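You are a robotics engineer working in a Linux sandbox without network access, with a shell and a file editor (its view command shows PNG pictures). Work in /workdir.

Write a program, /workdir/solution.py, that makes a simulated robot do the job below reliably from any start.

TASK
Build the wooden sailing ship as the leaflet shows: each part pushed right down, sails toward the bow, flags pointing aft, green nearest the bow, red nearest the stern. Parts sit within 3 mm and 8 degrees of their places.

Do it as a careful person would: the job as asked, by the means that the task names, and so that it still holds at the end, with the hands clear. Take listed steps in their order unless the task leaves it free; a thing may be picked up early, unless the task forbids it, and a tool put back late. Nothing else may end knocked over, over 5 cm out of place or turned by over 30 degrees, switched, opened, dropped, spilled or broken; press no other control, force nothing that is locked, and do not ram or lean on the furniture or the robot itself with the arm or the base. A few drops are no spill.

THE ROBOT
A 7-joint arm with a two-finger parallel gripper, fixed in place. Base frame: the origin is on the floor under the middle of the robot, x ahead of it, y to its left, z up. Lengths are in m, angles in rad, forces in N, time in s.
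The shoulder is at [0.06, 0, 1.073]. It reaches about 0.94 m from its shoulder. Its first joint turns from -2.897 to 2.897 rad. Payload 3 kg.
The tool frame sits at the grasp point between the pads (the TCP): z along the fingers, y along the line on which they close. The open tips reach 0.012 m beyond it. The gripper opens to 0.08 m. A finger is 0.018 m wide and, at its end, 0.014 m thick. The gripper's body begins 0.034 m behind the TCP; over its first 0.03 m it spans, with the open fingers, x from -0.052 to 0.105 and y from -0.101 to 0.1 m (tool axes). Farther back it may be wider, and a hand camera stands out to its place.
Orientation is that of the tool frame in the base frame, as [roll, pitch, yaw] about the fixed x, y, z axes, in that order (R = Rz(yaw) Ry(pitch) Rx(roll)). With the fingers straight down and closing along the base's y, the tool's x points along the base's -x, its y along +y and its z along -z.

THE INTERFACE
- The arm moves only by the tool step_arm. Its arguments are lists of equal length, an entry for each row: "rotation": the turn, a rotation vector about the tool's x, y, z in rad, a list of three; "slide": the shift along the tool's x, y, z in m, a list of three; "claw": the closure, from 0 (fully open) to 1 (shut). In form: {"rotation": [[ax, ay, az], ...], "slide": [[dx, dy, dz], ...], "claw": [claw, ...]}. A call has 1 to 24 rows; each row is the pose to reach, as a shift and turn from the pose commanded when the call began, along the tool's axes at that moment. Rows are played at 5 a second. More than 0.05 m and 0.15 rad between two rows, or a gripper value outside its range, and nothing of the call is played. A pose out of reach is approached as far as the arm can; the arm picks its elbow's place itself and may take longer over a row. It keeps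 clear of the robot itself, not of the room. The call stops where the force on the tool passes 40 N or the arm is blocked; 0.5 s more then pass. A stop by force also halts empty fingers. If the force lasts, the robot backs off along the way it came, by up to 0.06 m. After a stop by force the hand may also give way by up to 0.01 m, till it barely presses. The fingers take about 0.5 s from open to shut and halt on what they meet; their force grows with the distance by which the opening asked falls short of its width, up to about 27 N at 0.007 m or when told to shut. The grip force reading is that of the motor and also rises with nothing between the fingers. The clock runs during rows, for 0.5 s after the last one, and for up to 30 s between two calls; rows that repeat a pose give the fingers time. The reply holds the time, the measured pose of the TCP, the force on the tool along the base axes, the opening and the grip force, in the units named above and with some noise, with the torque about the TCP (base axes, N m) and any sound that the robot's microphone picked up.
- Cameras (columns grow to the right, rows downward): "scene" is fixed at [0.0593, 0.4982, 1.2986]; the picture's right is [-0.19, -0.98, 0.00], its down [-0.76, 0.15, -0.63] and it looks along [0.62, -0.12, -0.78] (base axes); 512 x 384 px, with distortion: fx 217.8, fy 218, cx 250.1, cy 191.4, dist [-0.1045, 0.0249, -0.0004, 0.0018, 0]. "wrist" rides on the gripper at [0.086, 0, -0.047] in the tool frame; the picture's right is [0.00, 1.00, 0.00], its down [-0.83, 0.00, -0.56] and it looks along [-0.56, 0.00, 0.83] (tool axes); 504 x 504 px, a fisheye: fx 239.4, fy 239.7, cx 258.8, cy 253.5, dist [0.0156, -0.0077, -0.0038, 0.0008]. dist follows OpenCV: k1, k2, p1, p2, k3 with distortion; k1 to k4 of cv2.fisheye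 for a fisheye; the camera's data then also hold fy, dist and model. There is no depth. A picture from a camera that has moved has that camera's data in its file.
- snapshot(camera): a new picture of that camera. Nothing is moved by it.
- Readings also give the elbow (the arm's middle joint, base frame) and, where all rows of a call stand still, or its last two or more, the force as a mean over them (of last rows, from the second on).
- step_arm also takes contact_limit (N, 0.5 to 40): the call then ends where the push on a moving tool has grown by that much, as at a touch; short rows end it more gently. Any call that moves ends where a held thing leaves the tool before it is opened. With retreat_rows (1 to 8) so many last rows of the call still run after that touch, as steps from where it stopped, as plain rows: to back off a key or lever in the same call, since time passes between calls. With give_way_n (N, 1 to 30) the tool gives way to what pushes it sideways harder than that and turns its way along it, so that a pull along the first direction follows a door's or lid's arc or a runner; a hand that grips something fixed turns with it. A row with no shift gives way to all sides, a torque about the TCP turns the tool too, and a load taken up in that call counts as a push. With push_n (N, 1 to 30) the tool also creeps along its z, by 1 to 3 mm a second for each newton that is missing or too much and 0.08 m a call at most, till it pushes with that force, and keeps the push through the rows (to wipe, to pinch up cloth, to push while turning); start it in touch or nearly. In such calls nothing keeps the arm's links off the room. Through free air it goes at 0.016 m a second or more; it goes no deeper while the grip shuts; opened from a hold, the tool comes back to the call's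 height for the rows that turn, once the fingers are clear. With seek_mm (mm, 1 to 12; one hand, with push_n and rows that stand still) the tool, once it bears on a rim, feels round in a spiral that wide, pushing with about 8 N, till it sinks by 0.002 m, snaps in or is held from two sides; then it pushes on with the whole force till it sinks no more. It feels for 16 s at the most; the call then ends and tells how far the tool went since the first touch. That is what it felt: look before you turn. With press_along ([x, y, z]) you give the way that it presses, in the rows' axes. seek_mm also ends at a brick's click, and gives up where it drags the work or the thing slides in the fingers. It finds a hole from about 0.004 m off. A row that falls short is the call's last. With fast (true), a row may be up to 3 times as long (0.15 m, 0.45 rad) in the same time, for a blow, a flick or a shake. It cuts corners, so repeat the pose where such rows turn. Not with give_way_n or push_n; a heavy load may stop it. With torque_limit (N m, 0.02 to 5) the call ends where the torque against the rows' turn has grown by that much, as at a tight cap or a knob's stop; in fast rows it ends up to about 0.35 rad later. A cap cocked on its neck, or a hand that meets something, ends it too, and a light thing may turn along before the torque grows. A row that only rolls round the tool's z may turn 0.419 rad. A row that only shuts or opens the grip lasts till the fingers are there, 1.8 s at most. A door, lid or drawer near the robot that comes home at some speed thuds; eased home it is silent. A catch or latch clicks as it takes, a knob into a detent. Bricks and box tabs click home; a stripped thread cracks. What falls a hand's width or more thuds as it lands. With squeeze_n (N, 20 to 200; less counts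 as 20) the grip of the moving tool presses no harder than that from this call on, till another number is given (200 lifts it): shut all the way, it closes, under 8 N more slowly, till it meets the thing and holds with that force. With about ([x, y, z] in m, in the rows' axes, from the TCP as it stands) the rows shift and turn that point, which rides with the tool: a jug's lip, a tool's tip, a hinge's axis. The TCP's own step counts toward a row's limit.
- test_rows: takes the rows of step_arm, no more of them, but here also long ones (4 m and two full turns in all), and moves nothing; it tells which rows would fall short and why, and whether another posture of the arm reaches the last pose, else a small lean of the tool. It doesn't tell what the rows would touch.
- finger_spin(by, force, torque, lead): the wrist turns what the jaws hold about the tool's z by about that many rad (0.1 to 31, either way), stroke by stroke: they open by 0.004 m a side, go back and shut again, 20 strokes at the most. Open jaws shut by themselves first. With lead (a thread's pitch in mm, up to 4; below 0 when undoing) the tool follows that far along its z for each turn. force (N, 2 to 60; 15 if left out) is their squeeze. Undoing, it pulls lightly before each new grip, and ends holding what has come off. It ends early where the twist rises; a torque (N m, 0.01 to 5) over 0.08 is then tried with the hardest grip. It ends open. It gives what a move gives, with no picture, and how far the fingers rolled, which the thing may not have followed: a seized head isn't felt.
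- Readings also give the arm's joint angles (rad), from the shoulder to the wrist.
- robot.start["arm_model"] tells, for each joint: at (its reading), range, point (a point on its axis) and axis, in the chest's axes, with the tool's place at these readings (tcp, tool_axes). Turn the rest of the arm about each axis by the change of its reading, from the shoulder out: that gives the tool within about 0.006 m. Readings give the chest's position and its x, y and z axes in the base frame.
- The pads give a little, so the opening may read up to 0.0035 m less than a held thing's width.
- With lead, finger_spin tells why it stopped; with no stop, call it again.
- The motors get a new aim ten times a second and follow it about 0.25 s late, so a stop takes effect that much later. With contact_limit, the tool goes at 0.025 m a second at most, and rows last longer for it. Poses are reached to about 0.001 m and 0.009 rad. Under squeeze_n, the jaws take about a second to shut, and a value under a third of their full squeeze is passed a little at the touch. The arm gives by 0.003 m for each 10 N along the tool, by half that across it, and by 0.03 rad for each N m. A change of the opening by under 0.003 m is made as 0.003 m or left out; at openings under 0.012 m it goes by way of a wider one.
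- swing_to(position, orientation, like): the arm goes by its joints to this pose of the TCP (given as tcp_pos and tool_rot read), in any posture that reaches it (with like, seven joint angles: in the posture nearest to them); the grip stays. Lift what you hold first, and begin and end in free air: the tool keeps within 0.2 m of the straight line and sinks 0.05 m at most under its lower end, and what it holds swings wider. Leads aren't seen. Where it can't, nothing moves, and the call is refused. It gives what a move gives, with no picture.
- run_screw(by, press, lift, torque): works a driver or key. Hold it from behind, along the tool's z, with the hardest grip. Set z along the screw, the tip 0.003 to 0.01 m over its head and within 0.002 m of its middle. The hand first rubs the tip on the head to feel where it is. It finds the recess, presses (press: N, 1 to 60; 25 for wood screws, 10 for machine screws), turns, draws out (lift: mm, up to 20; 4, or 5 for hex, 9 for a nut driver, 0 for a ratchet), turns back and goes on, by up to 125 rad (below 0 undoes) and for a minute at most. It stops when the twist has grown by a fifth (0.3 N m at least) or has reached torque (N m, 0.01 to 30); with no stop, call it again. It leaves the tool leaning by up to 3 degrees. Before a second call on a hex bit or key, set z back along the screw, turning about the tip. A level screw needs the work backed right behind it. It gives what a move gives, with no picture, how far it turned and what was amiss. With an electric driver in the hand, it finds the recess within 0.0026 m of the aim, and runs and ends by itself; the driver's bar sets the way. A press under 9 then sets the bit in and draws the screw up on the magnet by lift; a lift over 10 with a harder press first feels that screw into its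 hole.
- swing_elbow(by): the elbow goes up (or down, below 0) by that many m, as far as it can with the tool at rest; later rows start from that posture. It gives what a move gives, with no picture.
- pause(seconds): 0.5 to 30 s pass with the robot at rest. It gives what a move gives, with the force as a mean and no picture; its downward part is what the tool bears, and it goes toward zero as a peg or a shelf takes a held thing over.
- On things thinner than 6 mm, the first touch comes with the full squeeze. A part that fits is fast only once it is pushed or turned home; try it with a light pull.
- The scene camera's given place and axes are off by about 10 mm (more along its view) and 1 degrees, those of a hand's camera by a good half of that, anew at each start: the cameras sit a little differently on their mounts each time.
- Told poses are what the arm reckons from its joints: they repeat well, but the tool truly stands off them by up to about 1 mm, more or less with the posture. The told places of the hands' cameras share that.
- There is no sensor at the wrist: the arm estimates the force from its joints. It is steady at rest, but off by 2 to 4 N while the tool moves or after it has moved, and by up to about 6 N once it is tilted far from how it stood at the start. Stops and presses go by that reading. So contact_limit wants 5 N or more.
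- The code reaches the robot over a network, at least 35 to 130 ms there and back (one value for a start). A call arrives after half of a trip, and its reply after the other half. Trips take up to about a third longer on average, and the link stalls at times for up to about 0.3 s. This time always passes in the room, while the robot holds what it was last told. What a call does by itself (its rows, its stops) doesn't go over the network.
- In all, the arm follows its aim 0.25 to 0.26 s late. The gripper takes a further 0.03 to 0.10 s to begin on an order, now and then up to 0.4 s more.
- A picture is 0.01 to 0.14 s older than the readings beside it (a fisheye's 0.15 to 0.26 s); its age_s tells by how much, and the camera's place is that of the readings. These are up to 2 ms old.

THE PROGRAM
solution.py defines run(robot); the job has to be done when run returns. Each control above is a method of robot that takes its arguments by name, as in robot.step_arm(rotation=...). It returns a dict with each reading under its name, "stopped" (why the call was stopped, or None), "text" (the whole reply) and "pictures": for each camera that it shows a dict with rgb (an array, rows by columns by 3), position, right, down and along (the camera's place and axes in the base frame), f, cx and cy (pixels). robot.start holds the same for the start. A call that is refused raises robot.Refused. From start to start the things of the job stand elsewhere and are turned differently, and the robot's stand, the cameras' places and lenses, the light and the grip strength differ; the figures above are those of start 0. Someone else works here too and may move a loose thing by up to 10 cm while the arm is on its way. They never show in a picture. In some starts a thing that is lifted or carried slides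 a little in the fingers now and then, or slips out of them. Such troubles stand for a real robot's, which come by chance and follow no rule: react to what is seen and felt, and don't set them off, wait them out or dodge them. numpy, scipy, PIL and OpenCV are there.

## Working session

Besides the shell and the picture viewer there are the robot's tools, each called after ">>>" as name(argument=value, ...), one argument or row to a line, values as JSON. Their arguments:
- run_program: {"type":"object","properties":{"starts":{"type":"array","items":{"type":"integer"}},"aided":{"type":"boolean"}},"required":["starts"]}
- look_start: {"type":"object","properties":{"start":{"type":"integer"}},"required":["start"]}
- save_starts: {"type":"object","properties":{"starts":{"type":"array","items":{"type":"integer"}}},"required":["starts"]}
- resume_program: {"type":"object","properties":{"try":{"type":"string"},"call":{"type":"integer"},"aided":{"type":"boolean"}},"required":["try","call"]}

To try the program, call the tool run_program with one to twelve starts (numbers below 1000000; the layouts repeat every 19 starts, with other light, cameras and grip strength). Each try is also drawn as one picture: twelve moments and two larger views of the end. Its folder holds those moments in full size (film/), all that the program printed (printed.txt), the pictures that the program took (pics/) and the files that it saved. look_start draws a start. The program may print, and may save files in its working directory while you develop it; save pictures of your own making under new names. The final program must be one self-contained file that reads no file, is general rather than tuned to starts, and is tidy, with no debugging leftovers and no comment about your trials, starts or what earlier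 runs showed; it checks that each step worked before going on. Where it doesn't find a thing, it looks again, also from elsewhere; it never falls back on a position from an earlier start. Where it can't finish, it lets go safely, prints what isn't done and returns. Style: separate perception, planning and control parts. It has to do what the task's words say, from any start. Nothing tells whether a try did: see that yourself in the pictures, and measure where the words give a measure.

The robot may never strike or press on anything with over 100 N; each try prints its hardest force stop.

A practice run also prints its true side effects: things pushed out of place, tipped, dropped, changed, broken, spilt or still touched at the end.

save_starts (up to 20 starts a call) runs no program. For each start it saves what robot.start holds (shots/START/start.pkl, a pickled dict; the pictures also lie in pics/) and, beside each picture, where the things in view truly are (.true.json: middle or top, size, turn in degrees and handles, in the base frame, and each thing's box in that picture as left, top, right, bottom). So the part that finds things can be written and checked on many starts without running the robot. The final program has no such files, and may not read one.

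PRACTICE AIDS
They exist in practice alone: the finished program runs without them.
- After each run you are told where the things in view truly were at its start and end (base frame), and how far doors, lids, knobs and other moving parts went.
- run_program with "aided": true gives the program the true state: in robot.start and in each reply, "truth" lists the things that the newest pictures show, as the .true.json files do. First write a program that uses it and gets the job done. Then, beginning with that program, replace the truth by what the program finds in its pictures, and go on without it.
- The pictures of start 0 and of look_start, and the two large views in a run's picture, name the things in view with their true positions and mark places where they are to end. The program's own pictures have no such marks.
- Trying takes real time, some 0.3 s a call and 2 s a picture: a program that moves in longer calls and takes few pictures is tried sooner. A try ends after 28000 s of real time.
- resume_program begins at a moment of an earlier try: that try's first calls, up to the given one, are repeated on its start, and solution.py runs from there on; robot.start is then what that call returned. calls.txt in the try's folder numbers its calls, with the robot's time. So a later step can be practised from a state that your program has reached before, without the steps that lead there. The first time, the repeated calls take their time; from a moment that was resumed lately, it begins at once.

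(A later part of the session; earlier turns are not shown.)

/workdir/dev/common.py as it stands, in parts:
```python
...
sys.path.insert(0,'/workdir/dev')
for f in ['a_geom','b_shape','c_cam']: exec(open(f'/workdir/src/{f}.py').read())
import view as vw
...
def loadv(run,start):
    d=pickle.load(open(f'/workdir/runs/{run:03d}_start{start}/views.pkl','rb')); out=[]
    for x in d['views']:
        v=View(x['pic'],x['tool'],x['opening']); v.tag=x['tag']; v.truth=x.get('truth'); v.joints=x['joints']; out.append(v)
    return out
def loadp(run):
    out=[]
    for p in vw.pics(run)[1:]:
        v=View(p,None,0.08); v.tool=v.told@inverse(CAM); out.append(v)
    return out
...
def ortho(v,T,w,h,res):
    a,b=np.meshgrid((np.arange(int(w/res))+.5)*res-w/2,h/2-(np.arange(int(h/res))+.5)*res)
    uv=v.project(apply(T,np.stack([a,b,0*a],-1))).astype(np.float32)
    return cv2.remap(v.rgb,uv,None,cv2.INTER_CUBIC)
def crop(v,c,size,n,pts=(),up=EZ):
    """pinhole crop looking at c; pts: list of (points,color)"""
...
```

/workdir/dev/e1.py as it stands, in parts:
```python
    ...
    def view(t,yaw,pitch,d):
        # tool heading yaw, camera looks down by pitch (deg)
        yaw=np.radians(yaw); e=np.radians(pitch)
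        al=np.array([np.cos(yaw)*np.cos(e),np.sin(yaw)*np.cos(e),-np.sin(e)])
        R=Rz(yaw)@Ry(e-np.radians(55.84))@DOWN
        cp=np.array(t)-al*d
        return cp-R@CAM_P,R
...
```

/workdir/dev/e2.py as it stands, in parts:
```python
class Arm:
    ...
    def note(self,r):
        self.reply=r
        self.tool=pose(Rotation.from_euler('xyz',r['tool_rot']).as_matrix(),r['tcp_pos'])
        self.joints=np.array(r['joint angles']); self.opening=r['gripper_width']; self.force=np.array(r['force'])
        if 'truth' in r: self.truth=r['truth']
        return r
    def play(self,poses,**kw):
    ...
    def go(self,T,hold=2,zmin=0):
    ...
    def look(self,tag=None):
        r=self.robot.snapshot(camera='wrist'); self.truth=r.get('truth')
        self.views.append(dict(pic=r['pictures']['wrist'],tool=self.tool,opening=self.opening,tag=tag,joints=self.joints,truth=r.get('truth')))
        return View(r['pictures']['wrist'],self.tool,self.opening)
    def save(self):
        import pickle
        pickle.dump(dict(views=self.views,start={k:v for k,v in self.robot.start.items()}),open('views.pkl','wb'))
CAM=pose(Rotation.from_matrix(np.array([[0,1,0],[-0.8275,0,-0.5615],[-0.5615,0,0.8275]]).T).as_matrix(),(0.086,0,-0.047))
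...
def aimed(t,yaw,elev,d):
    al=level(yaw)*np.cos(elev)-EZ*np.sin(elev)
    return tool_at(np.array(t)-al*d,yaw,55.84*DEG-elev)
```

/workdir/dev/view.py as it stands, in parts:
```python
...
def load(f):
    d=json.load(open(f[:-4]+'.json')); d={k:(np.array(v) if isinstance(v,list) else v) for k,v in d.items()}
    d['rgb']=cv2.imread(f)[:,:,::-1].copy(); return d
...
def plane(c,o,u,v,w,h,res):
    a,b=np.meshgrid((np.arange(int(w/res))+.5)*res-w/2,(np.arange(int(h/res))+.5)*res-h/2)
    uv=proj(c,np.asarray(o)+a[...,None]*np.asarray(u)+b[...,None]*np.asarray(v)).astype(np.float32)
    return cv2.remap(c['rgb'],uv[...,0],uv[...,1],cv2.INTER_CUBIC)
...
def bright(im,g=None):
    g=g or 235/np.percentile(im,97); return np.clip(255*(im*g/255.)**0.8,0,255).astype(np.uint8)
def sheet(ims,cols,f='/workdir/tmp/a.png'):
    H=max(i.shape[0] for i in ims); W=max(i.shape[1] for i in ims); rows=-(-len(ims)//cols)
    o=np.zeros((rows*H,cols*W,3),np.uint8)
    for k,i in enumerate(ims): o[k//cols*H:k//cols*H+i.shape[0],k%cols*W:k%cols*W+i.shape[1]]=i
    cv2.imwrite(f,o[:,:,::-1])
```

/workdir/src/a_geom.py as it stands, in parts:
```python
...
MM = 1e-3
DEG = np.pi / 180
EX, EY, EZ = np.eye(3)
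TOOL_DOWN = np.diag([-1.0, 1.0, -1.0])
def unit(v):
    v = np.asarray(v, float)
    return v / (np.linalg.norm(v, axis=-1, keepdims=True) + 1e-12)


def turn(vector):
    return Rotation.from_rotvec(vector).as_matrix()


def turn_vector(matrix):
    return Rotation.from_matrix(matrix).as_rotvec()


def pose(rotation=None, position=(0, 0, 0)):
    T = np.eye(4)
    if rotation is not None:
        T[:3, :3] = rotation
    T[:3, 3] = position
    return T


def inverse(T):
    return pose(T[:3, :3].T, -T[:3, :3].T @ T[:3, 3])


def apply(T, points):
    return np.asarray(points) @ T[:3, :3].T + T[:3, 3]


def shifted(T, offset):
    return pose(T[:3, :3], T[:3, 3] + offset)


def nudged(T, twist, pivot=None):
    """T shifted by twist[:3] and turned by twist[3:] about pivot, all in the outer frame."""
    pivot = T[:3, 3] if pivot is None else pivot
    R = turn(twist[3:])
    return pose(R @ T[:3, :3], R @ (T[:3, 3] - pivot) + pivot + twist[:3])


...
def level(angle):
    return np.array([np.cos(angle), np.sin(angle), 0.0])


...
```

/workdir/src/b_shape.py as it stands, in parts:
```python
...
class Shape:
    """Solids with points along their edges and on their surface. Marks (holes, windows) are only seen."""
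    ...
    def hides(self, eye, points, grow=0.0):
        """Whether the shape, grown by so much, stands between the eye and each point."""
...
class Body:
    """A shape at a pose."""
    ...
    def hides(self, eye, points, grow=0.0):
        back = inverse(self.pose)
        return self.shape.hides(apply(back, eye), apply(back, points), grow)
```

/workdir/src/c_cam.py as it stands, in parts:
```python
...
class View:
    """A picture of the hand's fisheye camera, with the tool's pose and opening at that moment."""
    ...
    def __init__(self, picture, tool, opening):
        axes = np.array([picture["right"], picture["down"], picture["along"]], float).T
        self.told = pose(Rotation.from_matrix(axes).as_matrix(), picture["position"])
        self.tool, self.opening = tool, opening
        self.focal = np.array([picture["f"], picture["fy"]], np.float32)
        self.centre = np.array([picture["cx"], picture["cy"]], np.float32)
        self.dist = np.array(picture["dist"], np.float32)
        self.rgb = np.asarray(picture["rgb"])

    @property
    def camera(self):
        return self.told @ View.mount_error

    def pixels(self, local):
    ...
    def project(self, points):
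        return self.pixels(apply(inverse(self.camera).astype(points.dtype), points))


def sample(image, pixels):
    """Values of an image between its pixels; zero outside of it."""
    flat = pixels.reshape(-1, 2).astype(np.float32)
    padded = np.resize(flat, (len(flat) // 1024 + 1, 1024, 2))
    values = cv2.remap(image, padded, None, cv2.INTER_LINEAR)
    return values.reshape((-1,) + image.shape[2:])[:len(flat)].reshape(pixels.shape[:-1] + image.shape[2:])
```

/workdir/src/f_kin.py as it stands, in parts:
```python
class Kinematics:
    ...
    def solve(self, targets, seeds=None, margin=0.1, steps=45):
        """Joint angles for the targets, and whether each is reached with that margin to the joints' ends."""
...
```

```bash
cd /workdir; cat > src/d_fit.py <<'E'
# =============================================================================
# Perception: fitting shapes to the edges in pictures
# =============================================================================

def visible_edges(view, body, others):
    """Points and tangents, in the body's frame, of the edges that the view should show."""
    shape, eye = body.shape, view.camera[:3, 3]
    own_eye = apply(inverse(body.pose), eye)
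    rays = unit(own_eye - shape.edge_points)
    left, right = np.sum(shape.edge_left * rays, 1), np.sum(shape.edge_right * rays, 1)
    keep = np.flatnonzero(((left > 0) != (right > 0)) | (shape.edge_sharp & (np.minimum(left, right) > 0.25)))
    outward = unit(shape.edge_left[keep] + shape.edge_right[keep])
    lifted = shape.edge_points[keep] + 0.3 * MM * rays[keep] + 0.02 * MM * outward
    keep = keep[~shape.hides(own_eye, lifted, -0.05 * MM)]
    keep = keep[view.shows(apply(body.pose, shape.edge_points[keep]))]
    for other in others:
        if other is not body and len(keep):
            keep = keep[~other.hides(eye, apply(body.pose, shape.edge_points[keep]), 0.5 * MM)]
    return shape.edge_points[keep], shape.edge_tangents[keep]


class EdgeMatch:
    """Model edge points in one view, each with the picture's edges that lie across it within reach pixels."""

    def __init__(self, view, body, others, reach):
        self.view, self.body = view, body
        self.points, tangents = visible_edges(view, body, others)
        start = view.project(apply(body.pose, self.points))
        along = view.project(apply(body.pose, self.points + MM * tangents)) - start
        lengths = np.linalg.norm(along, axis=1)
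        along = unit(along)
        self.across = along[:, ::-1] * (1, -1)
        self.origin = np.sum(start * self.across, 1)
        steps = np.arange(-reach - 1.0, reach + 1.1, 0.5)
        line = start[:, None] + steps[:, None] * self.across[:, None]
        profile = sum(sample(view.smooth, line + k * along[:, None]) for k in (-0.9, 0, 0.9)) / 3
        slope = np.linalg.norm(profile[:, 2:] - profile[:, :-2], axis=2)
        shade = np.linalg.norm(profile[:, 2:] + profile[:, :-2], axis=2).mean(1, keepdims=True) / 2
        before, here, after = slope[:, :-2], slope[:, 1:-1], slope[:, 2:]
        peak = (here > before) & (here >= after)
        self.places = steps[2:-2] + 0.25 * np.where(peak, (after - before) / (2 * here - before - after + 1e-6), 0)
        contrast = here / (0.06 * shade + 3.0)
        self.strength = peak * contrast ** 4 / (1 + contrast ** 4) * contrast ** 0.3
        self.weight = np.minimum(lengths * body.shape.spacing / MM / 3, 1)

    def terms(self, tolerance):
        """World points, pixels per metre of their motion, offsets to the matched edges, and weights."""
        world = apply(self.body.pose, self.points)
        pixels = self.view.project(world[:, None] + 0.1 * MM * np.eye(4)[:, 1:])
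        across = np.sum(pixels * self.across[:, None], 2)
        offsets = self.places + (self.origin - across[:, 0])[:, None]
        merit = self.strength / (1 + (offsets / tolerance) ** 2) ** 2
        best = np.arange(len(world)), merit.argmax(1)
        return world, (across[:, 1:] - across[:, :1]) / (0.1 * MM), offsets[best], np.minimum(merit[best], 1) * self.weight

    def support(self):
        """How much of the model's outline the picture confirms, and how much was in view."""
        return self.terms(1.2)[3].sum(), self.weight.sum()


def twist_jacobian(world, gradient, pivot):
    return np.concatenate([gradient, np.cross(world - pivot, gradient)], 1)


def fit(body, views, others=(), reaches=(5, 3, 2), spread=(5 * MM,) * 3 + (0.2,) * 3, axes=None):
    """Moves the body onto its edges in the views and returns the share of its outline that is confirmed.

    spread tells how far the pose may be off: three shifts and three turns, along the given axes.
    """
    first, pivot = body.pose, body.middle
    basis = np.kron(np.eye(2), np.eye(3) if axes is None else axes)
    stiffness = basis @ np.diag(1 / np.square(spread)) @ basis.T
    for reach in reaches:
        matches = [EdgeMatch(view, body, others, reach) for view in views]
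        for tolerance in (reach, 0.7 * reach, 0.5 * reach):
            world, gradient, offset, weight = (np.concatenate(x) for x in zip(*[m.terms(tolerance) for m in matches]))
            J = twist_jacobian(world, gradient, body.middle)
            drift = np.r_[body.middle - pivot, turn_vector(body.pose[:3, :3] @ first[:3, :3].T)]
            step = np.linalg.solve((J.T * weight) @ J + stiffness, (J.T * weight) @ offset - stiffness @ drift)
            body.pose = nudged(body.pose, step, body.middle)
    confirmed, seen = np.sum([m.support() for m in matches], 0)
    return confirmed / (seen + 3)


def calibrate(hull, views, others=()):
    """Finds how the camera truly sits on the hand, from views of the hull that differ in turn and tilt."""
    stiffness = np.diag(1 / np.square([0.02] * 3 + [0.05] * 3 + [0.01] * 3 + [0.02] * 3))
    for reach in (12, 9, 7, 5, 4, 3, 2, 2):
        matches = [EdgeMatch(view, hull, others, reach) for view in views]
        for tolerance in (reach, 0.7 * reach, 0.5 * reach):
            normal, rhs = stiffness.copy(), np.zeros(12)
            for match in matches:
                world, gradient, offset, weight = match.terms(tolerance)
                camera = match.view.camera
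                by_mount = -twist_jacobian(apply(inverse(camera), world), gradient @ camera[:3, :3], 0)
                J = np.concatenate([twist_jacobian(world, gradient, hull.middle), by_mount], 1)
                normal += (J.T * weight) @ J
                rhs += (J.T * weight) @ offset
            step = np.linalg.solve(normal, rhs)
            hull.pose = nudged(hull.pose, step[:6], hull.middle)
            View.mount_error = View.mount_error @ pose(turn(step[9:]), step[6:9])
    confirmed, seen = np.sum([m.support() for m in matches], 0)
    return confirmed / seen


E
python3 - <<'E'
s=open('/workdir/src/c_cam.py').read()
s=s.replace('''        self.rgb = np.asarray(picture["rgb"])
''','''        self.rgb = np.asarray(picture["rgb"])
        self.smooth = cv2.GaussianBlur(self.rgb.astype(np.float32), (0, 0), 0.55)
        self.free = np.zeros(self.rgb.shape[:2], np.uint8)
        cv2.circle(self.free, (259,253), 245, 1, -1)
        self.free[415:]=0; self.free[315:,55:190]=0; self.free[315:,330:460]=0
''').replace('''

def sample(''','''
    def shows(self, points):
        return sample(self.free, self.project(points)) > 0


def sample(''')
open('/workdir/src/c_cam.py','w').write(s)
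E
sed -i "s/'c_cam'\]/'c_cam','d_fit']/" dev/common.py
cat >> dev/common.py <<'E'
def overlay(v,bodies,c,size,n,col=(0,0,255)):
    return crop(v,c,size,n,[(apply(b.pose,visible_edges(v,b,bodies)[0]),col) for b in bodies])
def shape_fit(make,par,free,items,reaches=(4,3,2,2,1.5),mount=False,spread=None,lam=1.0):
    """items: list of [pose, views, others]; refines par[free] and poses"""
    for reach in reaches:
        sh=make(par); D=[]
        for k in free:
            p2=dict(par); p2[k]+=1e-3; s2=make(p2)
            D.append((s2.edge_points-sh.edge_points)/1e-3 if s2.edge_points.shape==sh.edge_points.shape else 0*sh.edge_points)
        D=np.array(D).reshape(len(free),-1,3) if free else np.zeros((0,len(sh.edge_points),3)); tree=cKDTree(sh.edge_points); n=len(free)+6*len(items)+6
        sp=spread if spread is not None else [.01]*3+[.2]*3
        A=np.diag([lam]*len(free)+list(1/np.square(sp))*len(items)+([1e4]*3+[1e3]*3 if mount else [1e16]*6)); b=np.zeros(n); st=[0,0,0]
        bodies=[Body(sh,it[0]) for it in items]
        for i,(B,it) in enumerate(zip(bodies,items)):
            for v in it[1]:
                m=EdgeMatch(v,B,it[2],reach)
                if not len(m.points): continue
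                w,g,o,wt=m.terms(reach*0.6); idx=tree.query(m.points)[1]
                J=np.zeros((len(w),n)); J[:,:len(free)]=np.einsum('knc,nc->nk',D[:,idx],g@B.pose[:3,:3])
                J[:,len(free)+6*i:len(free)+6*i+6]=twist_jacobian(w,g,B.middle); cam=v.camera
                J[:,-6:]=-twist_jacobian(apply(inverse(cam),w),g@cam[:3,:3],0)
                A+=(J.T*wt)@J; b+=(J.T*wt)@o; st[0]+=(wt*o*o).sum(); st[1]+=wt.sum(); st[2]+=m.weight.sum()
        x=np.linalg.solve(A,b)
        for k,d in zip(free,x): par[k]+=d
        for i,(B,it) in enumerate(zip(bodies,items)): it[0]=nudged(B.pose,x[len(free)+6*i:len(free)+6*i+6],B.middle)
        View.mount_error=View.mount_error@pose(turn(x[-3:]),x[-6:-3])
    sd=np.sqrt(np.diag(np.linalg.inv(A)))
    print('rms %.2f support %.2f'%(np.sqrt(st[0]/st[1]),st[1]/st[2]),' '.join('%s=%.2f(%.2f)'%(k,par[k],s) for k,s in zip(free,sd)))
def show(T): return str((T[:3,3]*1e3).round(2))+' '+str((Rotation.from_matrix(T[:3,:3]).as_euler('xyz')/DEG).round(2))
E
cat > dev/m_hull.py <<'E'
from common import *
par=dict(deck=75,p1=-166,p2=-135,mz=-92,b1=-56,b2=-36,cx=51,cy=24,fm=97,hw=8.4,pw=8,ph=8,pt=6,pc=1.2)
def make(p):
    S=[box((-187,150),60,(30,p['deck']),0,outlined=False)]
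    d=p['deck']
    for x,y in [(p['p1'],0),(p['p2'],0),(p['b1'],0),(p['b2'],0),(p['cx'],p['cy']),(p['cx'],-p['cy'])]:
        S.append(peg(x,y,[p['pw'],p['pw'],p['pt']],[d,d+p['ph']-p['pc'],d+p['ph']],1))
    for x in (p['mz'],0,p['fm']): S.append(peg(x,0,[p['hw']]*2,[d-.05,d+.05],2,mark=True))
    return Shape(S,1.5*MM)
if __name__=='__main__':
    V=loadv(8,3); C=[v for v in V if v.tag=='calib']
    T=pose(turn(EZ*-90*DEG),np.array([0.649,0.155,0.74])+level(-90*DEG)*-0.0345)
    h=Body(make(par),T); print(calibrate(h,C),show(h.pose),show(View.mount_error))
    it=[[h.pose,C,[]]]
    shape_fit(make,par,[k for k in par if k!='deck'],it,mount=True); print(show(it[0][0]),show(View.mount_error))
    h=Body(make(par),it[0][0])
    vw.sheet([overlay(v,[h],apply(h.pose,[-0.06,0,0.075]),0.09,380) for v in C],4)
E
cd dev; python3 m_hull.py
```

```text
0.2684334488005331 [645.02 184.37 734.17] [ -2.1   -0.82 -90.52] [-0.12  1.19 11.97] [ 0.35 -0.45 -0.2 ]
rms 0.46 support 0.31 p1=-166.35(0.47) p2=-134.37(0.42) mz=-92.25(0.34) b1=-55.79(0.33) b2=-36.57(0.32) cx=53.89(0.32) cy=22.78(0.10) fm=101.05(0.39) hw=7.72(0.17) pw=7.38(0.16) ph=8.07(0.26) pt=5.90(0.20) pc=1.12(0.53)
[647.62 185.74 732.96] [ -0.    -0.27 -90.5 ] [ 0.89 -0.55 10.1 ] [-0.03 -0.69 -0.18]
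```

View /workdir/tmp/a.png

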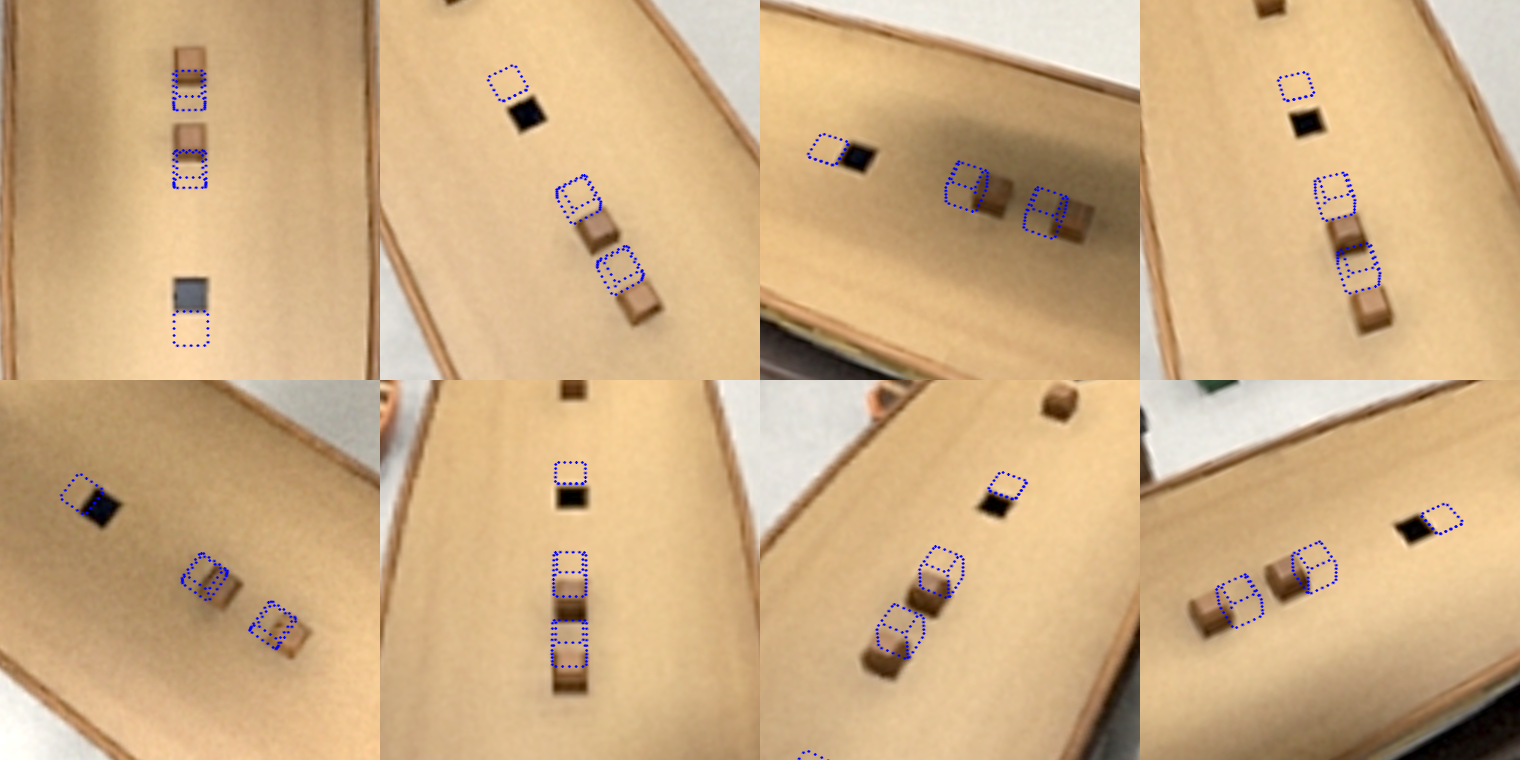

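```bash
cd /workdir/dev; cat > m_hull.py <<'E'
from common import *
from scipy.optimize import least_squares
par=dict(deck=75,p1=-166,p2=-135,mz=-92,b1=-56,b2=-36,cx=51,cy=24,fm=97,hw=8.4,pw=8,ph=8,pt=6,pc=1.2)
def make(p):
    S=[box((-187,150),60,(30,p['deck']),0,outlined=False)]
    d=p['deck']
    for x,y in [(p['p1'],0),(p['p2'],0),(p['b1'],0),(p['b2'],0),(p['cx'],p['cy']),(p['cx'],-p['cy'])]:
        S.append(peg(x,y,[p['pw'],p['pw'],p['pt']],[d,d+p['ph']-p['pc'],d+p['ph']],1))
    for x in (p['mz'],0,p['fm']): S.append(peg(x,0,[p['hw']]*2,[d-.05,d+.05],2,mark=True))
    return Shape(S,1.5*MM)
def holes(T,C):
    View.mount_error=np.eye(4); obs=[]
    for v in C:
        for x in (-92,0,97):
            c=np.array([x,0,75])*MM
            if not v.shows(apply(T,c[None]))[0]: continue
            im=ortho(v,T@pose(None,c),0.04,0.04,0.0005)[...,0].astype(float); m=im<0.45*np.median(im)
            g=ndimage.uniform_filter(im,14); i,j=np.unravel_index(g.argmin(),g.shape)
            if g[i,j]<0.6*np.median(im): obs.append((v,c,v.project(apply(T,c+[(j-40)*.0005,(40-i)*.0005,0]))))
    def f(x):
        View.mount_error=pose(turn(x[9:]),x[6:9]); H=nudged(T,x[:6])
        return np.r_[np.concatenate([v.project(apply(H,c))-u for v,c,u in obs]),x[3:5]*1000,x[6:9]*100,x[9:]*50]
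    r=least_squares(f,np.zeros(12),loss='soft_l1',x_scale=0.01); f(r.x); return nudged(T,r.x[:6])
def cal(C,c,yaw):
    T=holes(pose(turn(EZ*yaw*DEG),np.array([*c,0.74])+level(yaw*DEG)*-0.0345),C)
    it=[[T,C,[]]]
    shape_fit(make,par,[k for k in par if k!='deck'],it,mount=True); print(show(it[0][0]),show(View.mount_error)); return it[0][0]
if __name__=='__main__':
    out={}
    for key,C,c,yaw in [('8_3',[v for v in loadv(8,3) if v.tag=='calib'],(0.649,0.155),-90),('8_9',[v for v in loadv(8,9) if v.tag=='calib'],(0.467,0.549),146),('6',loadp(5)[:8]+loadp(4)[-3:],(0.675,0.172),-89)]:
        T=cal(C,c,yaw); out[key]=(T,View.mount_error)
    pickle.dump(out,open('cal.pkl','wb'))
    h=Body(make(par),T)
    vw.sheet([overlay(v,[h],apply(h.pose,[-0.045,0,0.075]),0.05,380) for v in C[:4]]+[overlay(v,[h],apply(h.pose,[0.07,0,0.075]),0.08,380) for v in C[-4:]],4)
E
python3 m_hull.py
```

```text
rms 0.29 support 0.87 p1=-169.59(0.29) p2=-137.72(0.24) mz=-94.82(0.20) b1=-58.00(0.17) b2=-37.99(0.16) cx=51.72(0.15) cy=23.95(0.08) fm=99.60(0.22) hw=8.15(0.10) pw=7.90(0.09) ph=7.87(0.18) pt=5.57(0.12) pc=1.85(0.30)
[647.49 178.96 734.35] [-1.900e-01 -9.000e-02 -9.016e+01] [-1.   -1.35 -0.29] [-0.44 -0.06 -0.41]
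rms 0.30 support 0.75 p1=-175.48(0.38) p2=-141.55(0.35) mz=-95.03(0.21) b1=-57.99(0.17) b2=-38.04(0.16) cx=51.99(0.15) cy=23.99(0.09) fm=99.86(0.24) hw=8.04(0.11) pw=7.93(0.10) ph=7.78(0.20) pt=5.72(0.15) pc=1.75(0.37)
[486.92 535.29 734.66] [ 2.8000e-01 -1.0000e-01  1.4563e+02] [3.08 0.37 0.28] [ 0.06 -0.08 -0.  ]
rms 0.34 support 0.76 p1=-176.13(0.32) p2=-143.82(0.27) mz=-94.93(0.16) b1=-57.93(0.12) b2=-37.99(0.12) cx=51.99(0.11) cy=24.03(0.05) fm=100.03(0.13) hw=8.19(0.08) pw=7.94(0.08) ph=8.04(0.16) pt=5.78(0.10) pc=1.96(0.28)
[674.24 196.38 735.43] [ 1.000e-01  4.000e-02 -8.905e+01] [1.15 3.48 0.5 ] [ 0.14 -0.29 -0.47]
```

View /workdir/tmp/a.png

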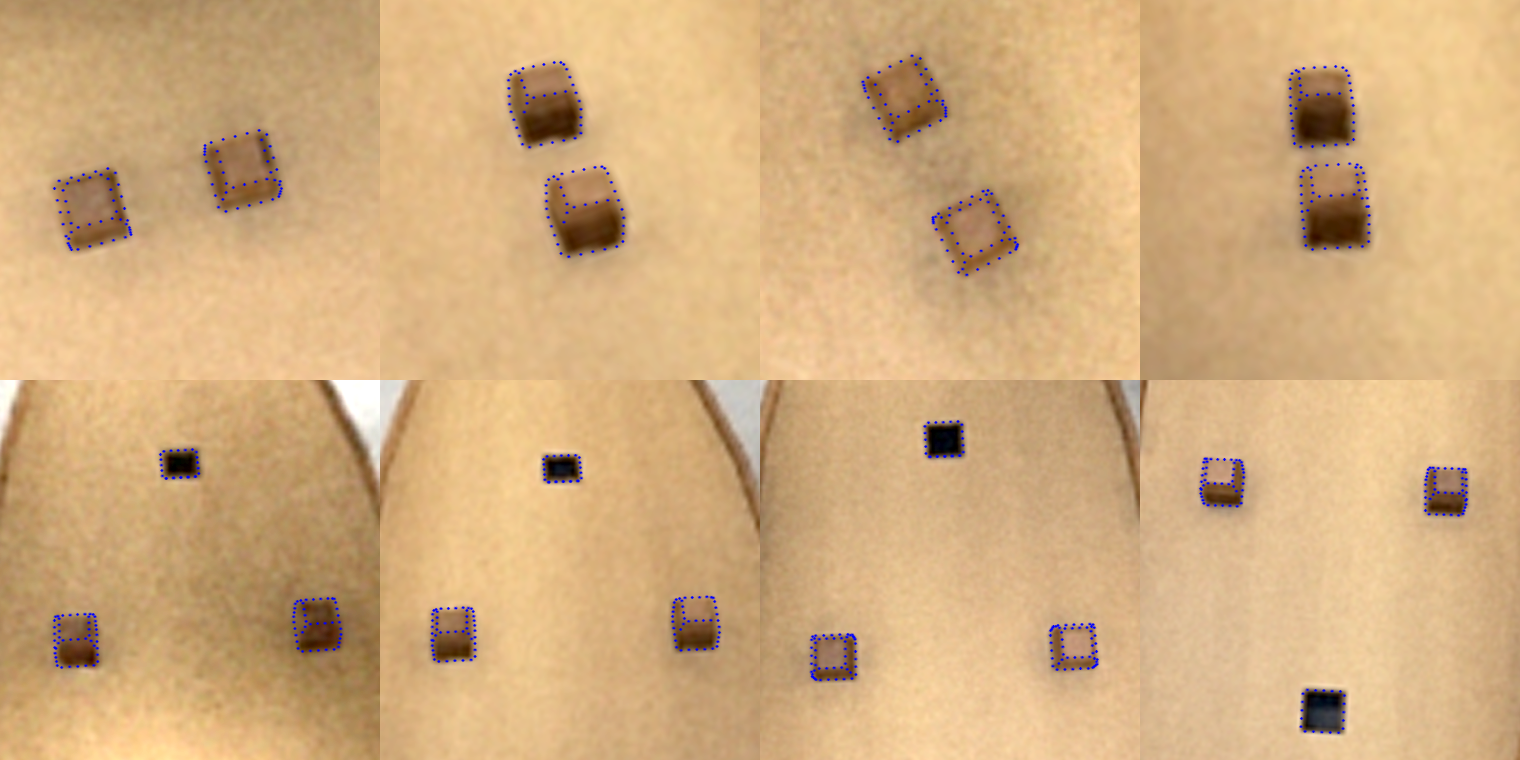

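```bash
cd /workdir
python3 -c "
import pickle,numpy as np
for k in list(range(0,38)):
    w=pickle.load(open(f'shots/{k}/start.pkl','rb'))['pictures']['scene']
    if w['along'][2]>-0.66 or k in (3,22): print(k,w['position'],w['along'],w['f'])
"
```

```text
3 [0.225 0.643 1.458] [ 0.332  -0.4622 -0.8223] 287.1
6 [ 0.0601 -0.4915  1.463 ] [ 0.6673  0.5656 -0.4847] 287.6
22 [0.2269 0.6446 1.4581] [ 0.4539 -0.3602 -0.815 ] 249.8
25 [ 0.23   -0.4917  1.4607] [ 0.6148  0.512  -0.5998] 281.6
30 [ 0.219  -0.4881  1.4621] [-0.0659  0.7874 -0.6129] 239.3
```

```bash
cd /workdir; cat > dev/e4.py <<'E'
def run(robot):
    a=Arm(robot); sc=robot.start['pictures']['scene']; ang=0
    hc=np.array([0.675,0.172,0.791]); ax=level(-89*DEG)
    for k,(yaw,el,s) in enumerate([(-90,65,-0.05),(-45,75,0),(0,56,-0.05),(0,80,0.1),(45,75,-0.17),(90,65,-0.12),(135,60,-0.03),(180,55,-0.03)]):
        if a.go(aimed(hc+ax*s+EZ*0.025,ang+yaw*DEG,el*DEG,0.18)): a.look('calib')
    def close(t,yaws,el,d,tag):
        for y in yaws:
            T=aimed(t,y*DEG,el*DEG,d)
            if not a.kin.solve([T])[1][0]: print('skip',tag,y); continue
            U=shifted(T,EZ*max(0,0.95-T[2,3]))
            a.line(shifted(a.aim,EZ*max(0,0.95-a.aim[2,3]))); a.go(U,0); a.line(T,hold=3); a.look(tag)
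    close((0.551,0.216,0.76),(0,-70,80,170),55,0.13,'cabin')
    close((0.511,0.099,0.76),(0,-80,80,170),50,0.125,'helm')
    close((0.5,-0.06,0.785),(-60,30,120),45,0.13,'topmast')
    close((0.66,0.53,0.785),(-15,70,110),55,0.15,'lsail')
    close((0.80,0.49,0.815),(30,0,60),35,0.17,'mast')
    a.line(shifted(a.aim,EZ*0.1))
    T=pose(TOOL_DOWN,(0.47,0.3,0.9)); a.go(shifted(T,EZ*0.06)); a.line(T)
    for w in (80,60,40,30,20,14,8,0):
        a.claw=1-w/80; a.play([a.aim]*4); a.look('fing'); print(w,a.opening,a.reply['gripper_force'])
    a.claw=0
    def rel(): return ((a.tool[:3,3]-a.aim[:3,3])*1e3).round(1),(turn_vector(a.tool[:3,:3]@a.aim[:3,:3].T)*1e3).round(0)
    for k in range(4):
        a.note(robot.pause(seconds=0.5)); print('pause',*rel(),a.force)
    for k in range(8):
        a.play([shifted(a.aim,np.array([0.3,0.2,0])*MM*(1 if k<4 else -1))]); print('small',*rel(),a.force)
    for k in range(3):
        v=a.look('noise'); print('cam',((v.told@inverse(CAM))[:3,3]-a.aim[:3,3]).round(4)*1e3)
    a.line(shifted(a.aim,EZ*0.2))
    a.claw=0.5
    for yaw in (0,90,180,-90):
        R=np.array([sc['right'],sc['along'],sc['down']]).T; R[:,1]=np.cross(R[:,2],R[:,0]); R=Rotation.from_matrix(R).as_matrix()
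        T=pose(R@turn(EZ*yaw*DEG),sc['position']+0.36*sc['along']+0.08*sc['down'])
        if a.go(T):
            a.views.append(dict(pic=robot.snapshot(camera='scene')['pictures']['scene'],tool=a.tool,opening=a.opening,tag='hand',joints=a.joints))
    a.save()
E
cat src/a_geom.py src/c_cam.py src/f_kin.py dev/e2.py dev/e4.py > solution.py
```

```text
(no output)
```

>>> run_program(
  starts=[6],
)

```text
start 6: the program ran to its end; ended at 192 s after 130 calls; force stops 0; side effects: none; picture: runs/009_start6/film.png
truly, at the start (base frame, m): ship hull middle [0.675, 0.172, 0.791], turned -89.0 degrees; ship cabin middle [0.551, 0.216, 0.759], turned 78.0 degrees; ship helm middle [0.511, 0.099, 0.759], turned 174.0 degrees; lifeboat middle [0.577, 0.519, 0.748], turned -37.0 degrees; model cannon middle [0.597, 0.034, 0.751], turned 5.0 degrees; model cannon middle [0.778, -0.014, 0.751], turned -59.0 degrees; short mast middle [0.815, 0.472, 0.803], turned -59.0 degrees; large sail middle [0.672, 0.565, 0.784], turned -107.0 degrees; topmast middle [0.498, -0.06, 0.783], turned -96.0 degrees; small sail middle [0.647, -0.117, 0.779], turned -128.0 degrees; red flag middle [0.575, -0.026, 0.758], turned 166.0 degrees; long mast middle [0.79, 0.515, 0.813], turned -59.0 degrees; large sail middle [0.656, 0.512, 0.784], turned -107.0 degrees; topmast middle [0.782, -0.079, 0.783], turned 155.0 degrees; small sail middle [0.613, -0.161, 0.779], turned -128.0 degrees; yellow flag middle [0.471, 0.147, 0.758], turned 113.0 degrees
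truly, at the end (base frame, m): ship hull middle [0.675, 0.172, 0.791], turned -89.0 degrees; ship cabin middle [0.551, 0.216, 0.759], turned 78.0 degrees; ship helm middle [0.511, 0.099, 0.759], turned 174.0 degrees; lifeboat middle [0.577, 0.519, 0.748], turned -37.0 degrees; model cannon middle [0.597, 0.034, 0.751], turned 5.0 degrees; large sail middle [0.672, 0.565, 0.784], turned -107.0 degrees; topmast middle [0.498, -0.06, 0.783], turned -96.0 degrees; small sail middle [0.647, -0.117, 0.779], turned -128.0 degrees; red flag middle [0.575, -0.026, 0.758], turned 166.0 degrees; large sail middle [0.656, 0.512, 0.784], turned -107.0 degrees; topmast middle [0.782, -0.079, 0.783], turned 155.0 degrees; small sail middle [0.613, -0.161, 0.779], turned -128.0 degrees; yellow flag middle [0.471, 0.147, 0.758], turned 113.0 degrees; large sail middle [0.567, 0.449, 0.747], turned -146.0 degrees; topmast middle [0.473, -0.153, 0.783], turned 113.0 degrees; small sail middle [0.579, -0.204, 0.779], turned -128.0 degrees
80 0.08 0.0
60 0.0601 0.0
40 0.0399 0.0
30 0.03 0.2
20 0.0199 0.1
14 0.0141 0.1
8 0.008 0.1
0 0.0 17.4
pause [ 0.  -0.2  0.7] [-1. -0.  4.] [-0.6  0.2  0.2]
pause [ 0.  -0.2  0.7] [-1. -0.  4.] [-0.6  0.3  0.2]
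pause [ 0.  -0.2  0.7] [-1. -0.  4.] [-0.6  0.2  0.3]
pause [ 0.  -0.2  0.7] [-1. -0.  4.] [-0.6  0.1  0.3]
small [0.3 0.1 0.5] [-1. -0.  4.] [-0.9  0.5  0.4]
small [-0.1 -0.2  0.5] [-1. -0.  4.] [-0.8  0.4  0.4]
small [-0.3 -0.4  0.5] [-1. -0.  4.] [-0.8  0.4  0.3]
small [0.2 0.1 0.8] [-1. -0.  4.] [-0.4 -0.2  0.1]
small [0.4 0.3 0.8] [-1. -0.  4.] [-0.4 -0.1  0.1]
small [ 0.  -0.2  0.7] [-1. -0.  4.] [-0.7  0.2  0.7]
small [0.4 0.  0.7] [-1. -0.  4.] [-0.6  0.2  0.7]
small [0.7 0.2 0.7] [-1. -0.  4.] [-0.6  0.2  0.7]
cam [0.5 0.4 1.6]
cam [0.5 0.4 1.6]
cam [0.5 0.4 1.6]
```

```bash
cd /workdir/dev; cat >> common.py <<'E'
def tagged(V,t): return [v for v in V if v.tag==t]
def grid(im,T0,res,step=0.01,w=None):
    h,w=im.shape[:2]; im=im.copy()
    for k in range(-60,61):
        x=int(w/2+(k*step-T0[0])/res); y=int(h/2-(k*step-T0[1])/res)
        if 0<=x<w: cv2.line(im,(x,0),(x,h),(0,0,255) if k else (255,0,0),1); cv2.putText(im,str(int(round(k*step*1000))),(x+2,10),0,0.35,(0,0,0))
        if 0<=y<h: cv2.line(im,(0,y),(w,y),(0,0,255) if k else (255,0,0),1); cv2.putText(im,str(int(round(k*step*1000))),(2,y-2),0,0.35,(0,0,0))
    return im
E
python3 -c "
from common import *
import m_hull as mh
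d=pickle.load(open('/workdir/runs/009_start6/views.pkl','rb'))
H=[x for x in d['views'] if x['tag']=='hand']; ims=[]
for x in H:
    T=x['tool']; c=x['pic']; a=c['along']; loc=T[:3,:3].T@a; print(loc.round(2))
    u=T[:3,0] if abs(loc[1])>.7 else T[:3,1]
    im=vw.plane(c,T[:3,3]-0.1*T[:3,2],u,T[:3,2],0.3,0.3,0.0006)
    g=grid(im,(0,0.1),0.0006,0.02); ims.append(cv2.addWeighted(vw.bright(im),0.75,g,0.25,0))
V=loadv(9,6); F=tagged(V,'fing')
ims+=[vw.bright(F[k].rgb[250:500,135:385].repeat(2,0).repeat(2,1)) for k in (2,5)]
vw.sheet(ims,3)
"
```

```text
[-0. -1.  0.]
[-1.  0. -0.]
[ 0.  1. -0.]
[ 1. -0.  0.]
```

View /workdir/tmp/a.png

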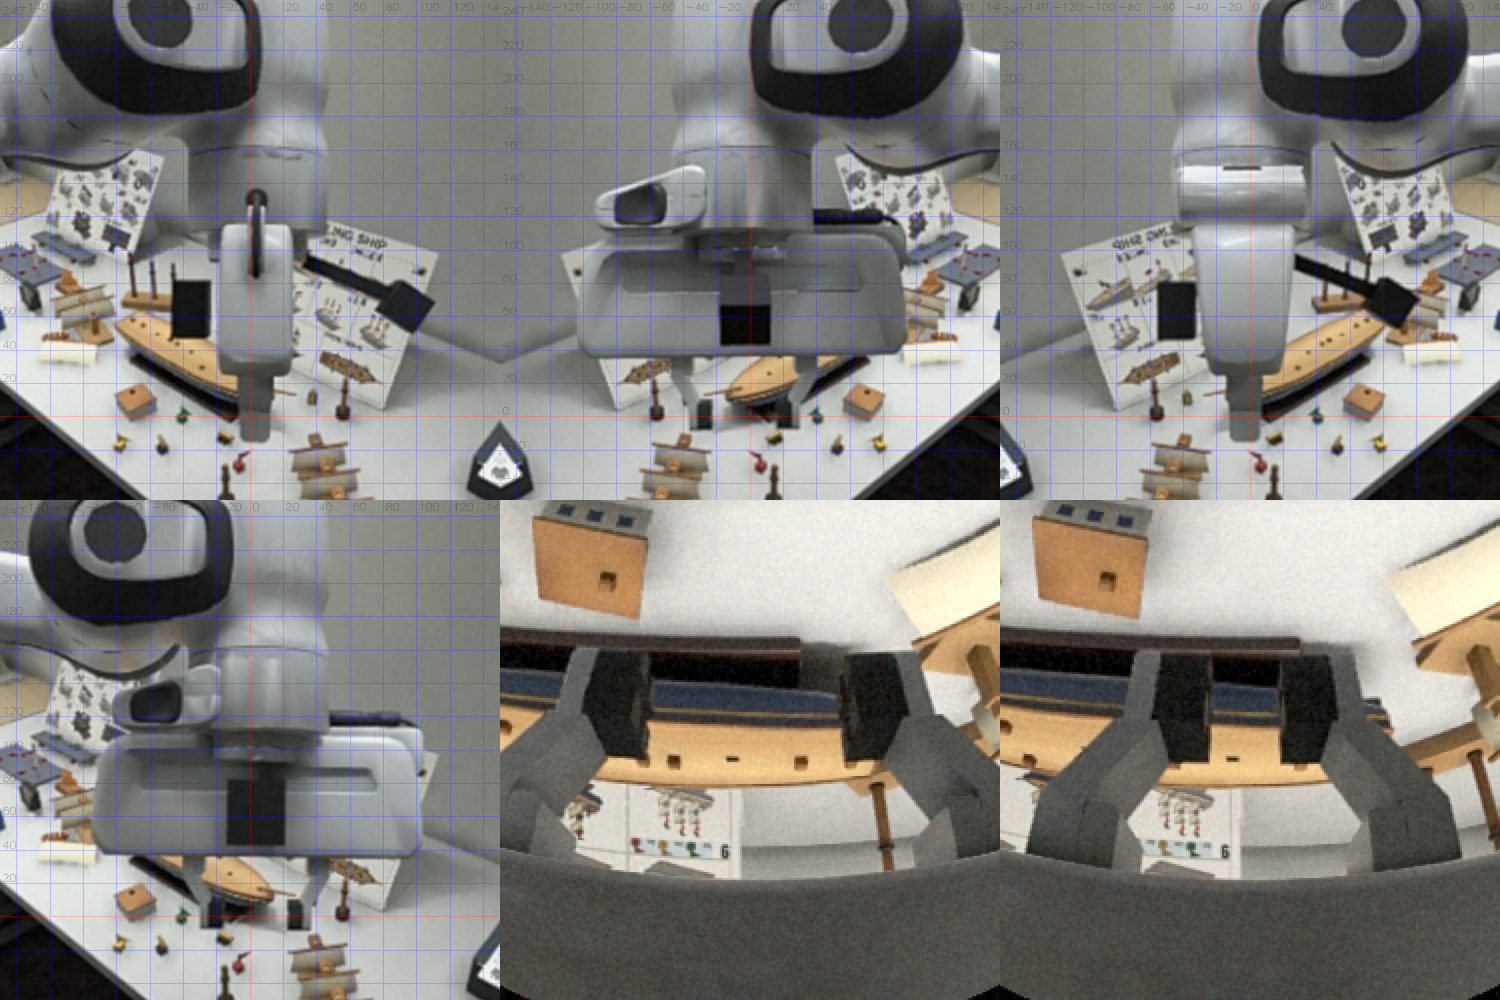

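```bash
cd /workdir/dev
cat > t.py <<'E'
from common import *
import m_hull as mh
d=pickle.load(open('/workdir/runs/009_start6/views.pkl','rb')); d['views']=[x for x in d['views'] if x['tag']!='hand']; pickle.dump(d,open('/workdir/runs/009_start6/views.pkl','wb'))
V=loadv(9,6); mh.par.update(deck=70,p1=-176,p2=-144,mz=-95,b1=-58,b2=-38,cx=52,fm=100)
C=tagged(V,'calib'); cal=pickle.load(open('cal.pkl','rb')); T,View.mount_error=cal['6']; T=shifted(T,EZ*0.005)
it=[[T,C,[]]]; shape_fit(mh.make,mh.par,['p1','p2','mz','fm'],it,mount=True); T=it[0][0]; print(show(T),show(View.mount_error))
cal['6']=(T,View.mount_error); pickle.dump(cal,open('cal.pkl','wb'))
def og(v,T,c,w,h,res,step=0.01):
    im=vw.bright(ortho(v,T@pose(None,(*c,0)),w,h,res)); return cv2.addWeighted(im,0.7,grid(im,c,res,step),0.3,0)
D=T@pose(None,(0,0,0.072))
S=T@pose(np.array([EX,EZ,-EY]).T)
ims=[og(C[4],D,(-0.1,0),0.225,0.12,0.0003),og(C[3],D,(0.1125,0),0.225,0.12,0.0003)]
F=tagged(V,'fing'); X=np.array([EY,-EZ,-EX]).T; X=np.array([EY,EZ,EX]).T
ims.append(np.hstack([og(F[k],F[k].tool@pose(X,(0.009,0,0)),(F[k].opening/2+0.012,-0.012),0.0375,0.06,0.00015,0.005) for k in (0,3,7)]))
ims.append(og(tagged(V,'cabin')[0],S,(0.0,0.05),0.45,0.24,0.0006,0.02))
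vw.sheet(ims,2)
E
python3 t.py
```

```text
rms 0.32 support 0.80 p1=-176.77(0.36) p2=-144.69(0.31) mz=-94.88(0.14) fm=100.09(0.18)
[673.98 196.3  739.9 ] [-7.000e-02  4.000e-02 -8.906e+01] [1.04 4.04 1.09] [ 0.36 -0.25 -0.51]
```

View /workdir/tmp/a.png

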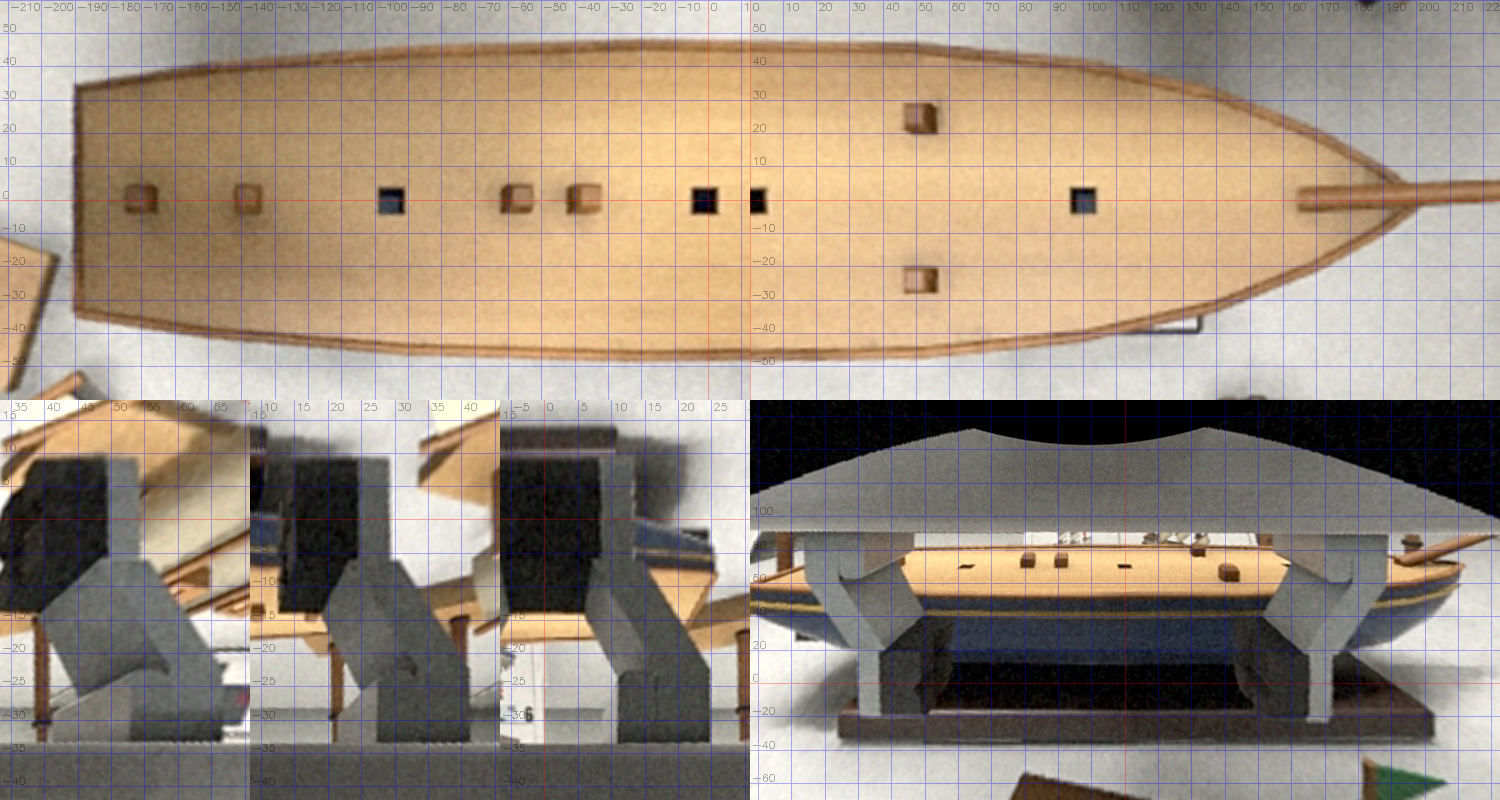

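```bash
cd /workdir/dev; cat >> common.py <<'E'
def og(v,T,c,w,h,res,step=0.01):
    im=vw.bright(ortho(v,T@pose(None,(*c,0)),w,h,res)); return cv2.addWeighted(im,0.75,grid(im,c,res,step),0.25,0)
def upright(x,y,yaw,z=0.74): return pose(turn(EZ*yaw*DEG),(x,y,z))
XZ=pose(np.array([EX,EZ,-EY]).T); YZ=pose(np.array([EY,EZ,EX]).T)
E
cat > t.py <<'E'
from common import *
V=loadv(9,6); T,View.mount_error=pickle.load(open('cal.pkl','rb'))['6']
ims=[]
c=tagged(V,'cabin'); T=upright(0.551,0.216,78)
ims+=[crop(c[k],apply(T,[0,0,.02]),0.095,375) for k in (1,2)]
h=tagged(V,'helm'); T=upright(0.511,0.099,174)
ims+=[og(h[1],T@XZ,(0,0.02),0.05,0.05,0.05/375,0.005),og(h[0],T@YZ,(0,0.02),0.05,0.05,0.05/375,0.005)]
t=tagged(V,'topmast'); T=upright(0.498,-0.06,-96)
ims+=[og(t[1],upright(0.498,-0.06,30)@YZ,(0,0.045),0.12,0.12,0.12/375)]
m=tagged(V,'mast'); T=upright(0.815,0.472,-59); print(len(m))
ims+=[og(m[0],T@XZ,(0,0.07),0.16,0.16,0.16/375)]
s=tagged(V,'lsail'); T=upright(0.656,0.512,-107)
ims+=[og(s[0],T@XZ,(-0.02,0.04),0.12,0.12,0.12/375),og(s[1],T@pose(None,(0,0,0.071)),(-0.02,0),0.14,0.14,0.14/375)]
ims+=[crop(s[0],apply(T,[0,0,0.04]),0.19,375),crop(s[2],apply(T,[0,0,0.04]),0.19,375),crop(m[1],np.array([0.815,0.472,0.80]),0.19,375),crop(h[2],np.array([0.511,0.099,0.76]),0.05,375)]
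vw.sheet(ims,4)
E
python3 t.py
```

```text
3
```

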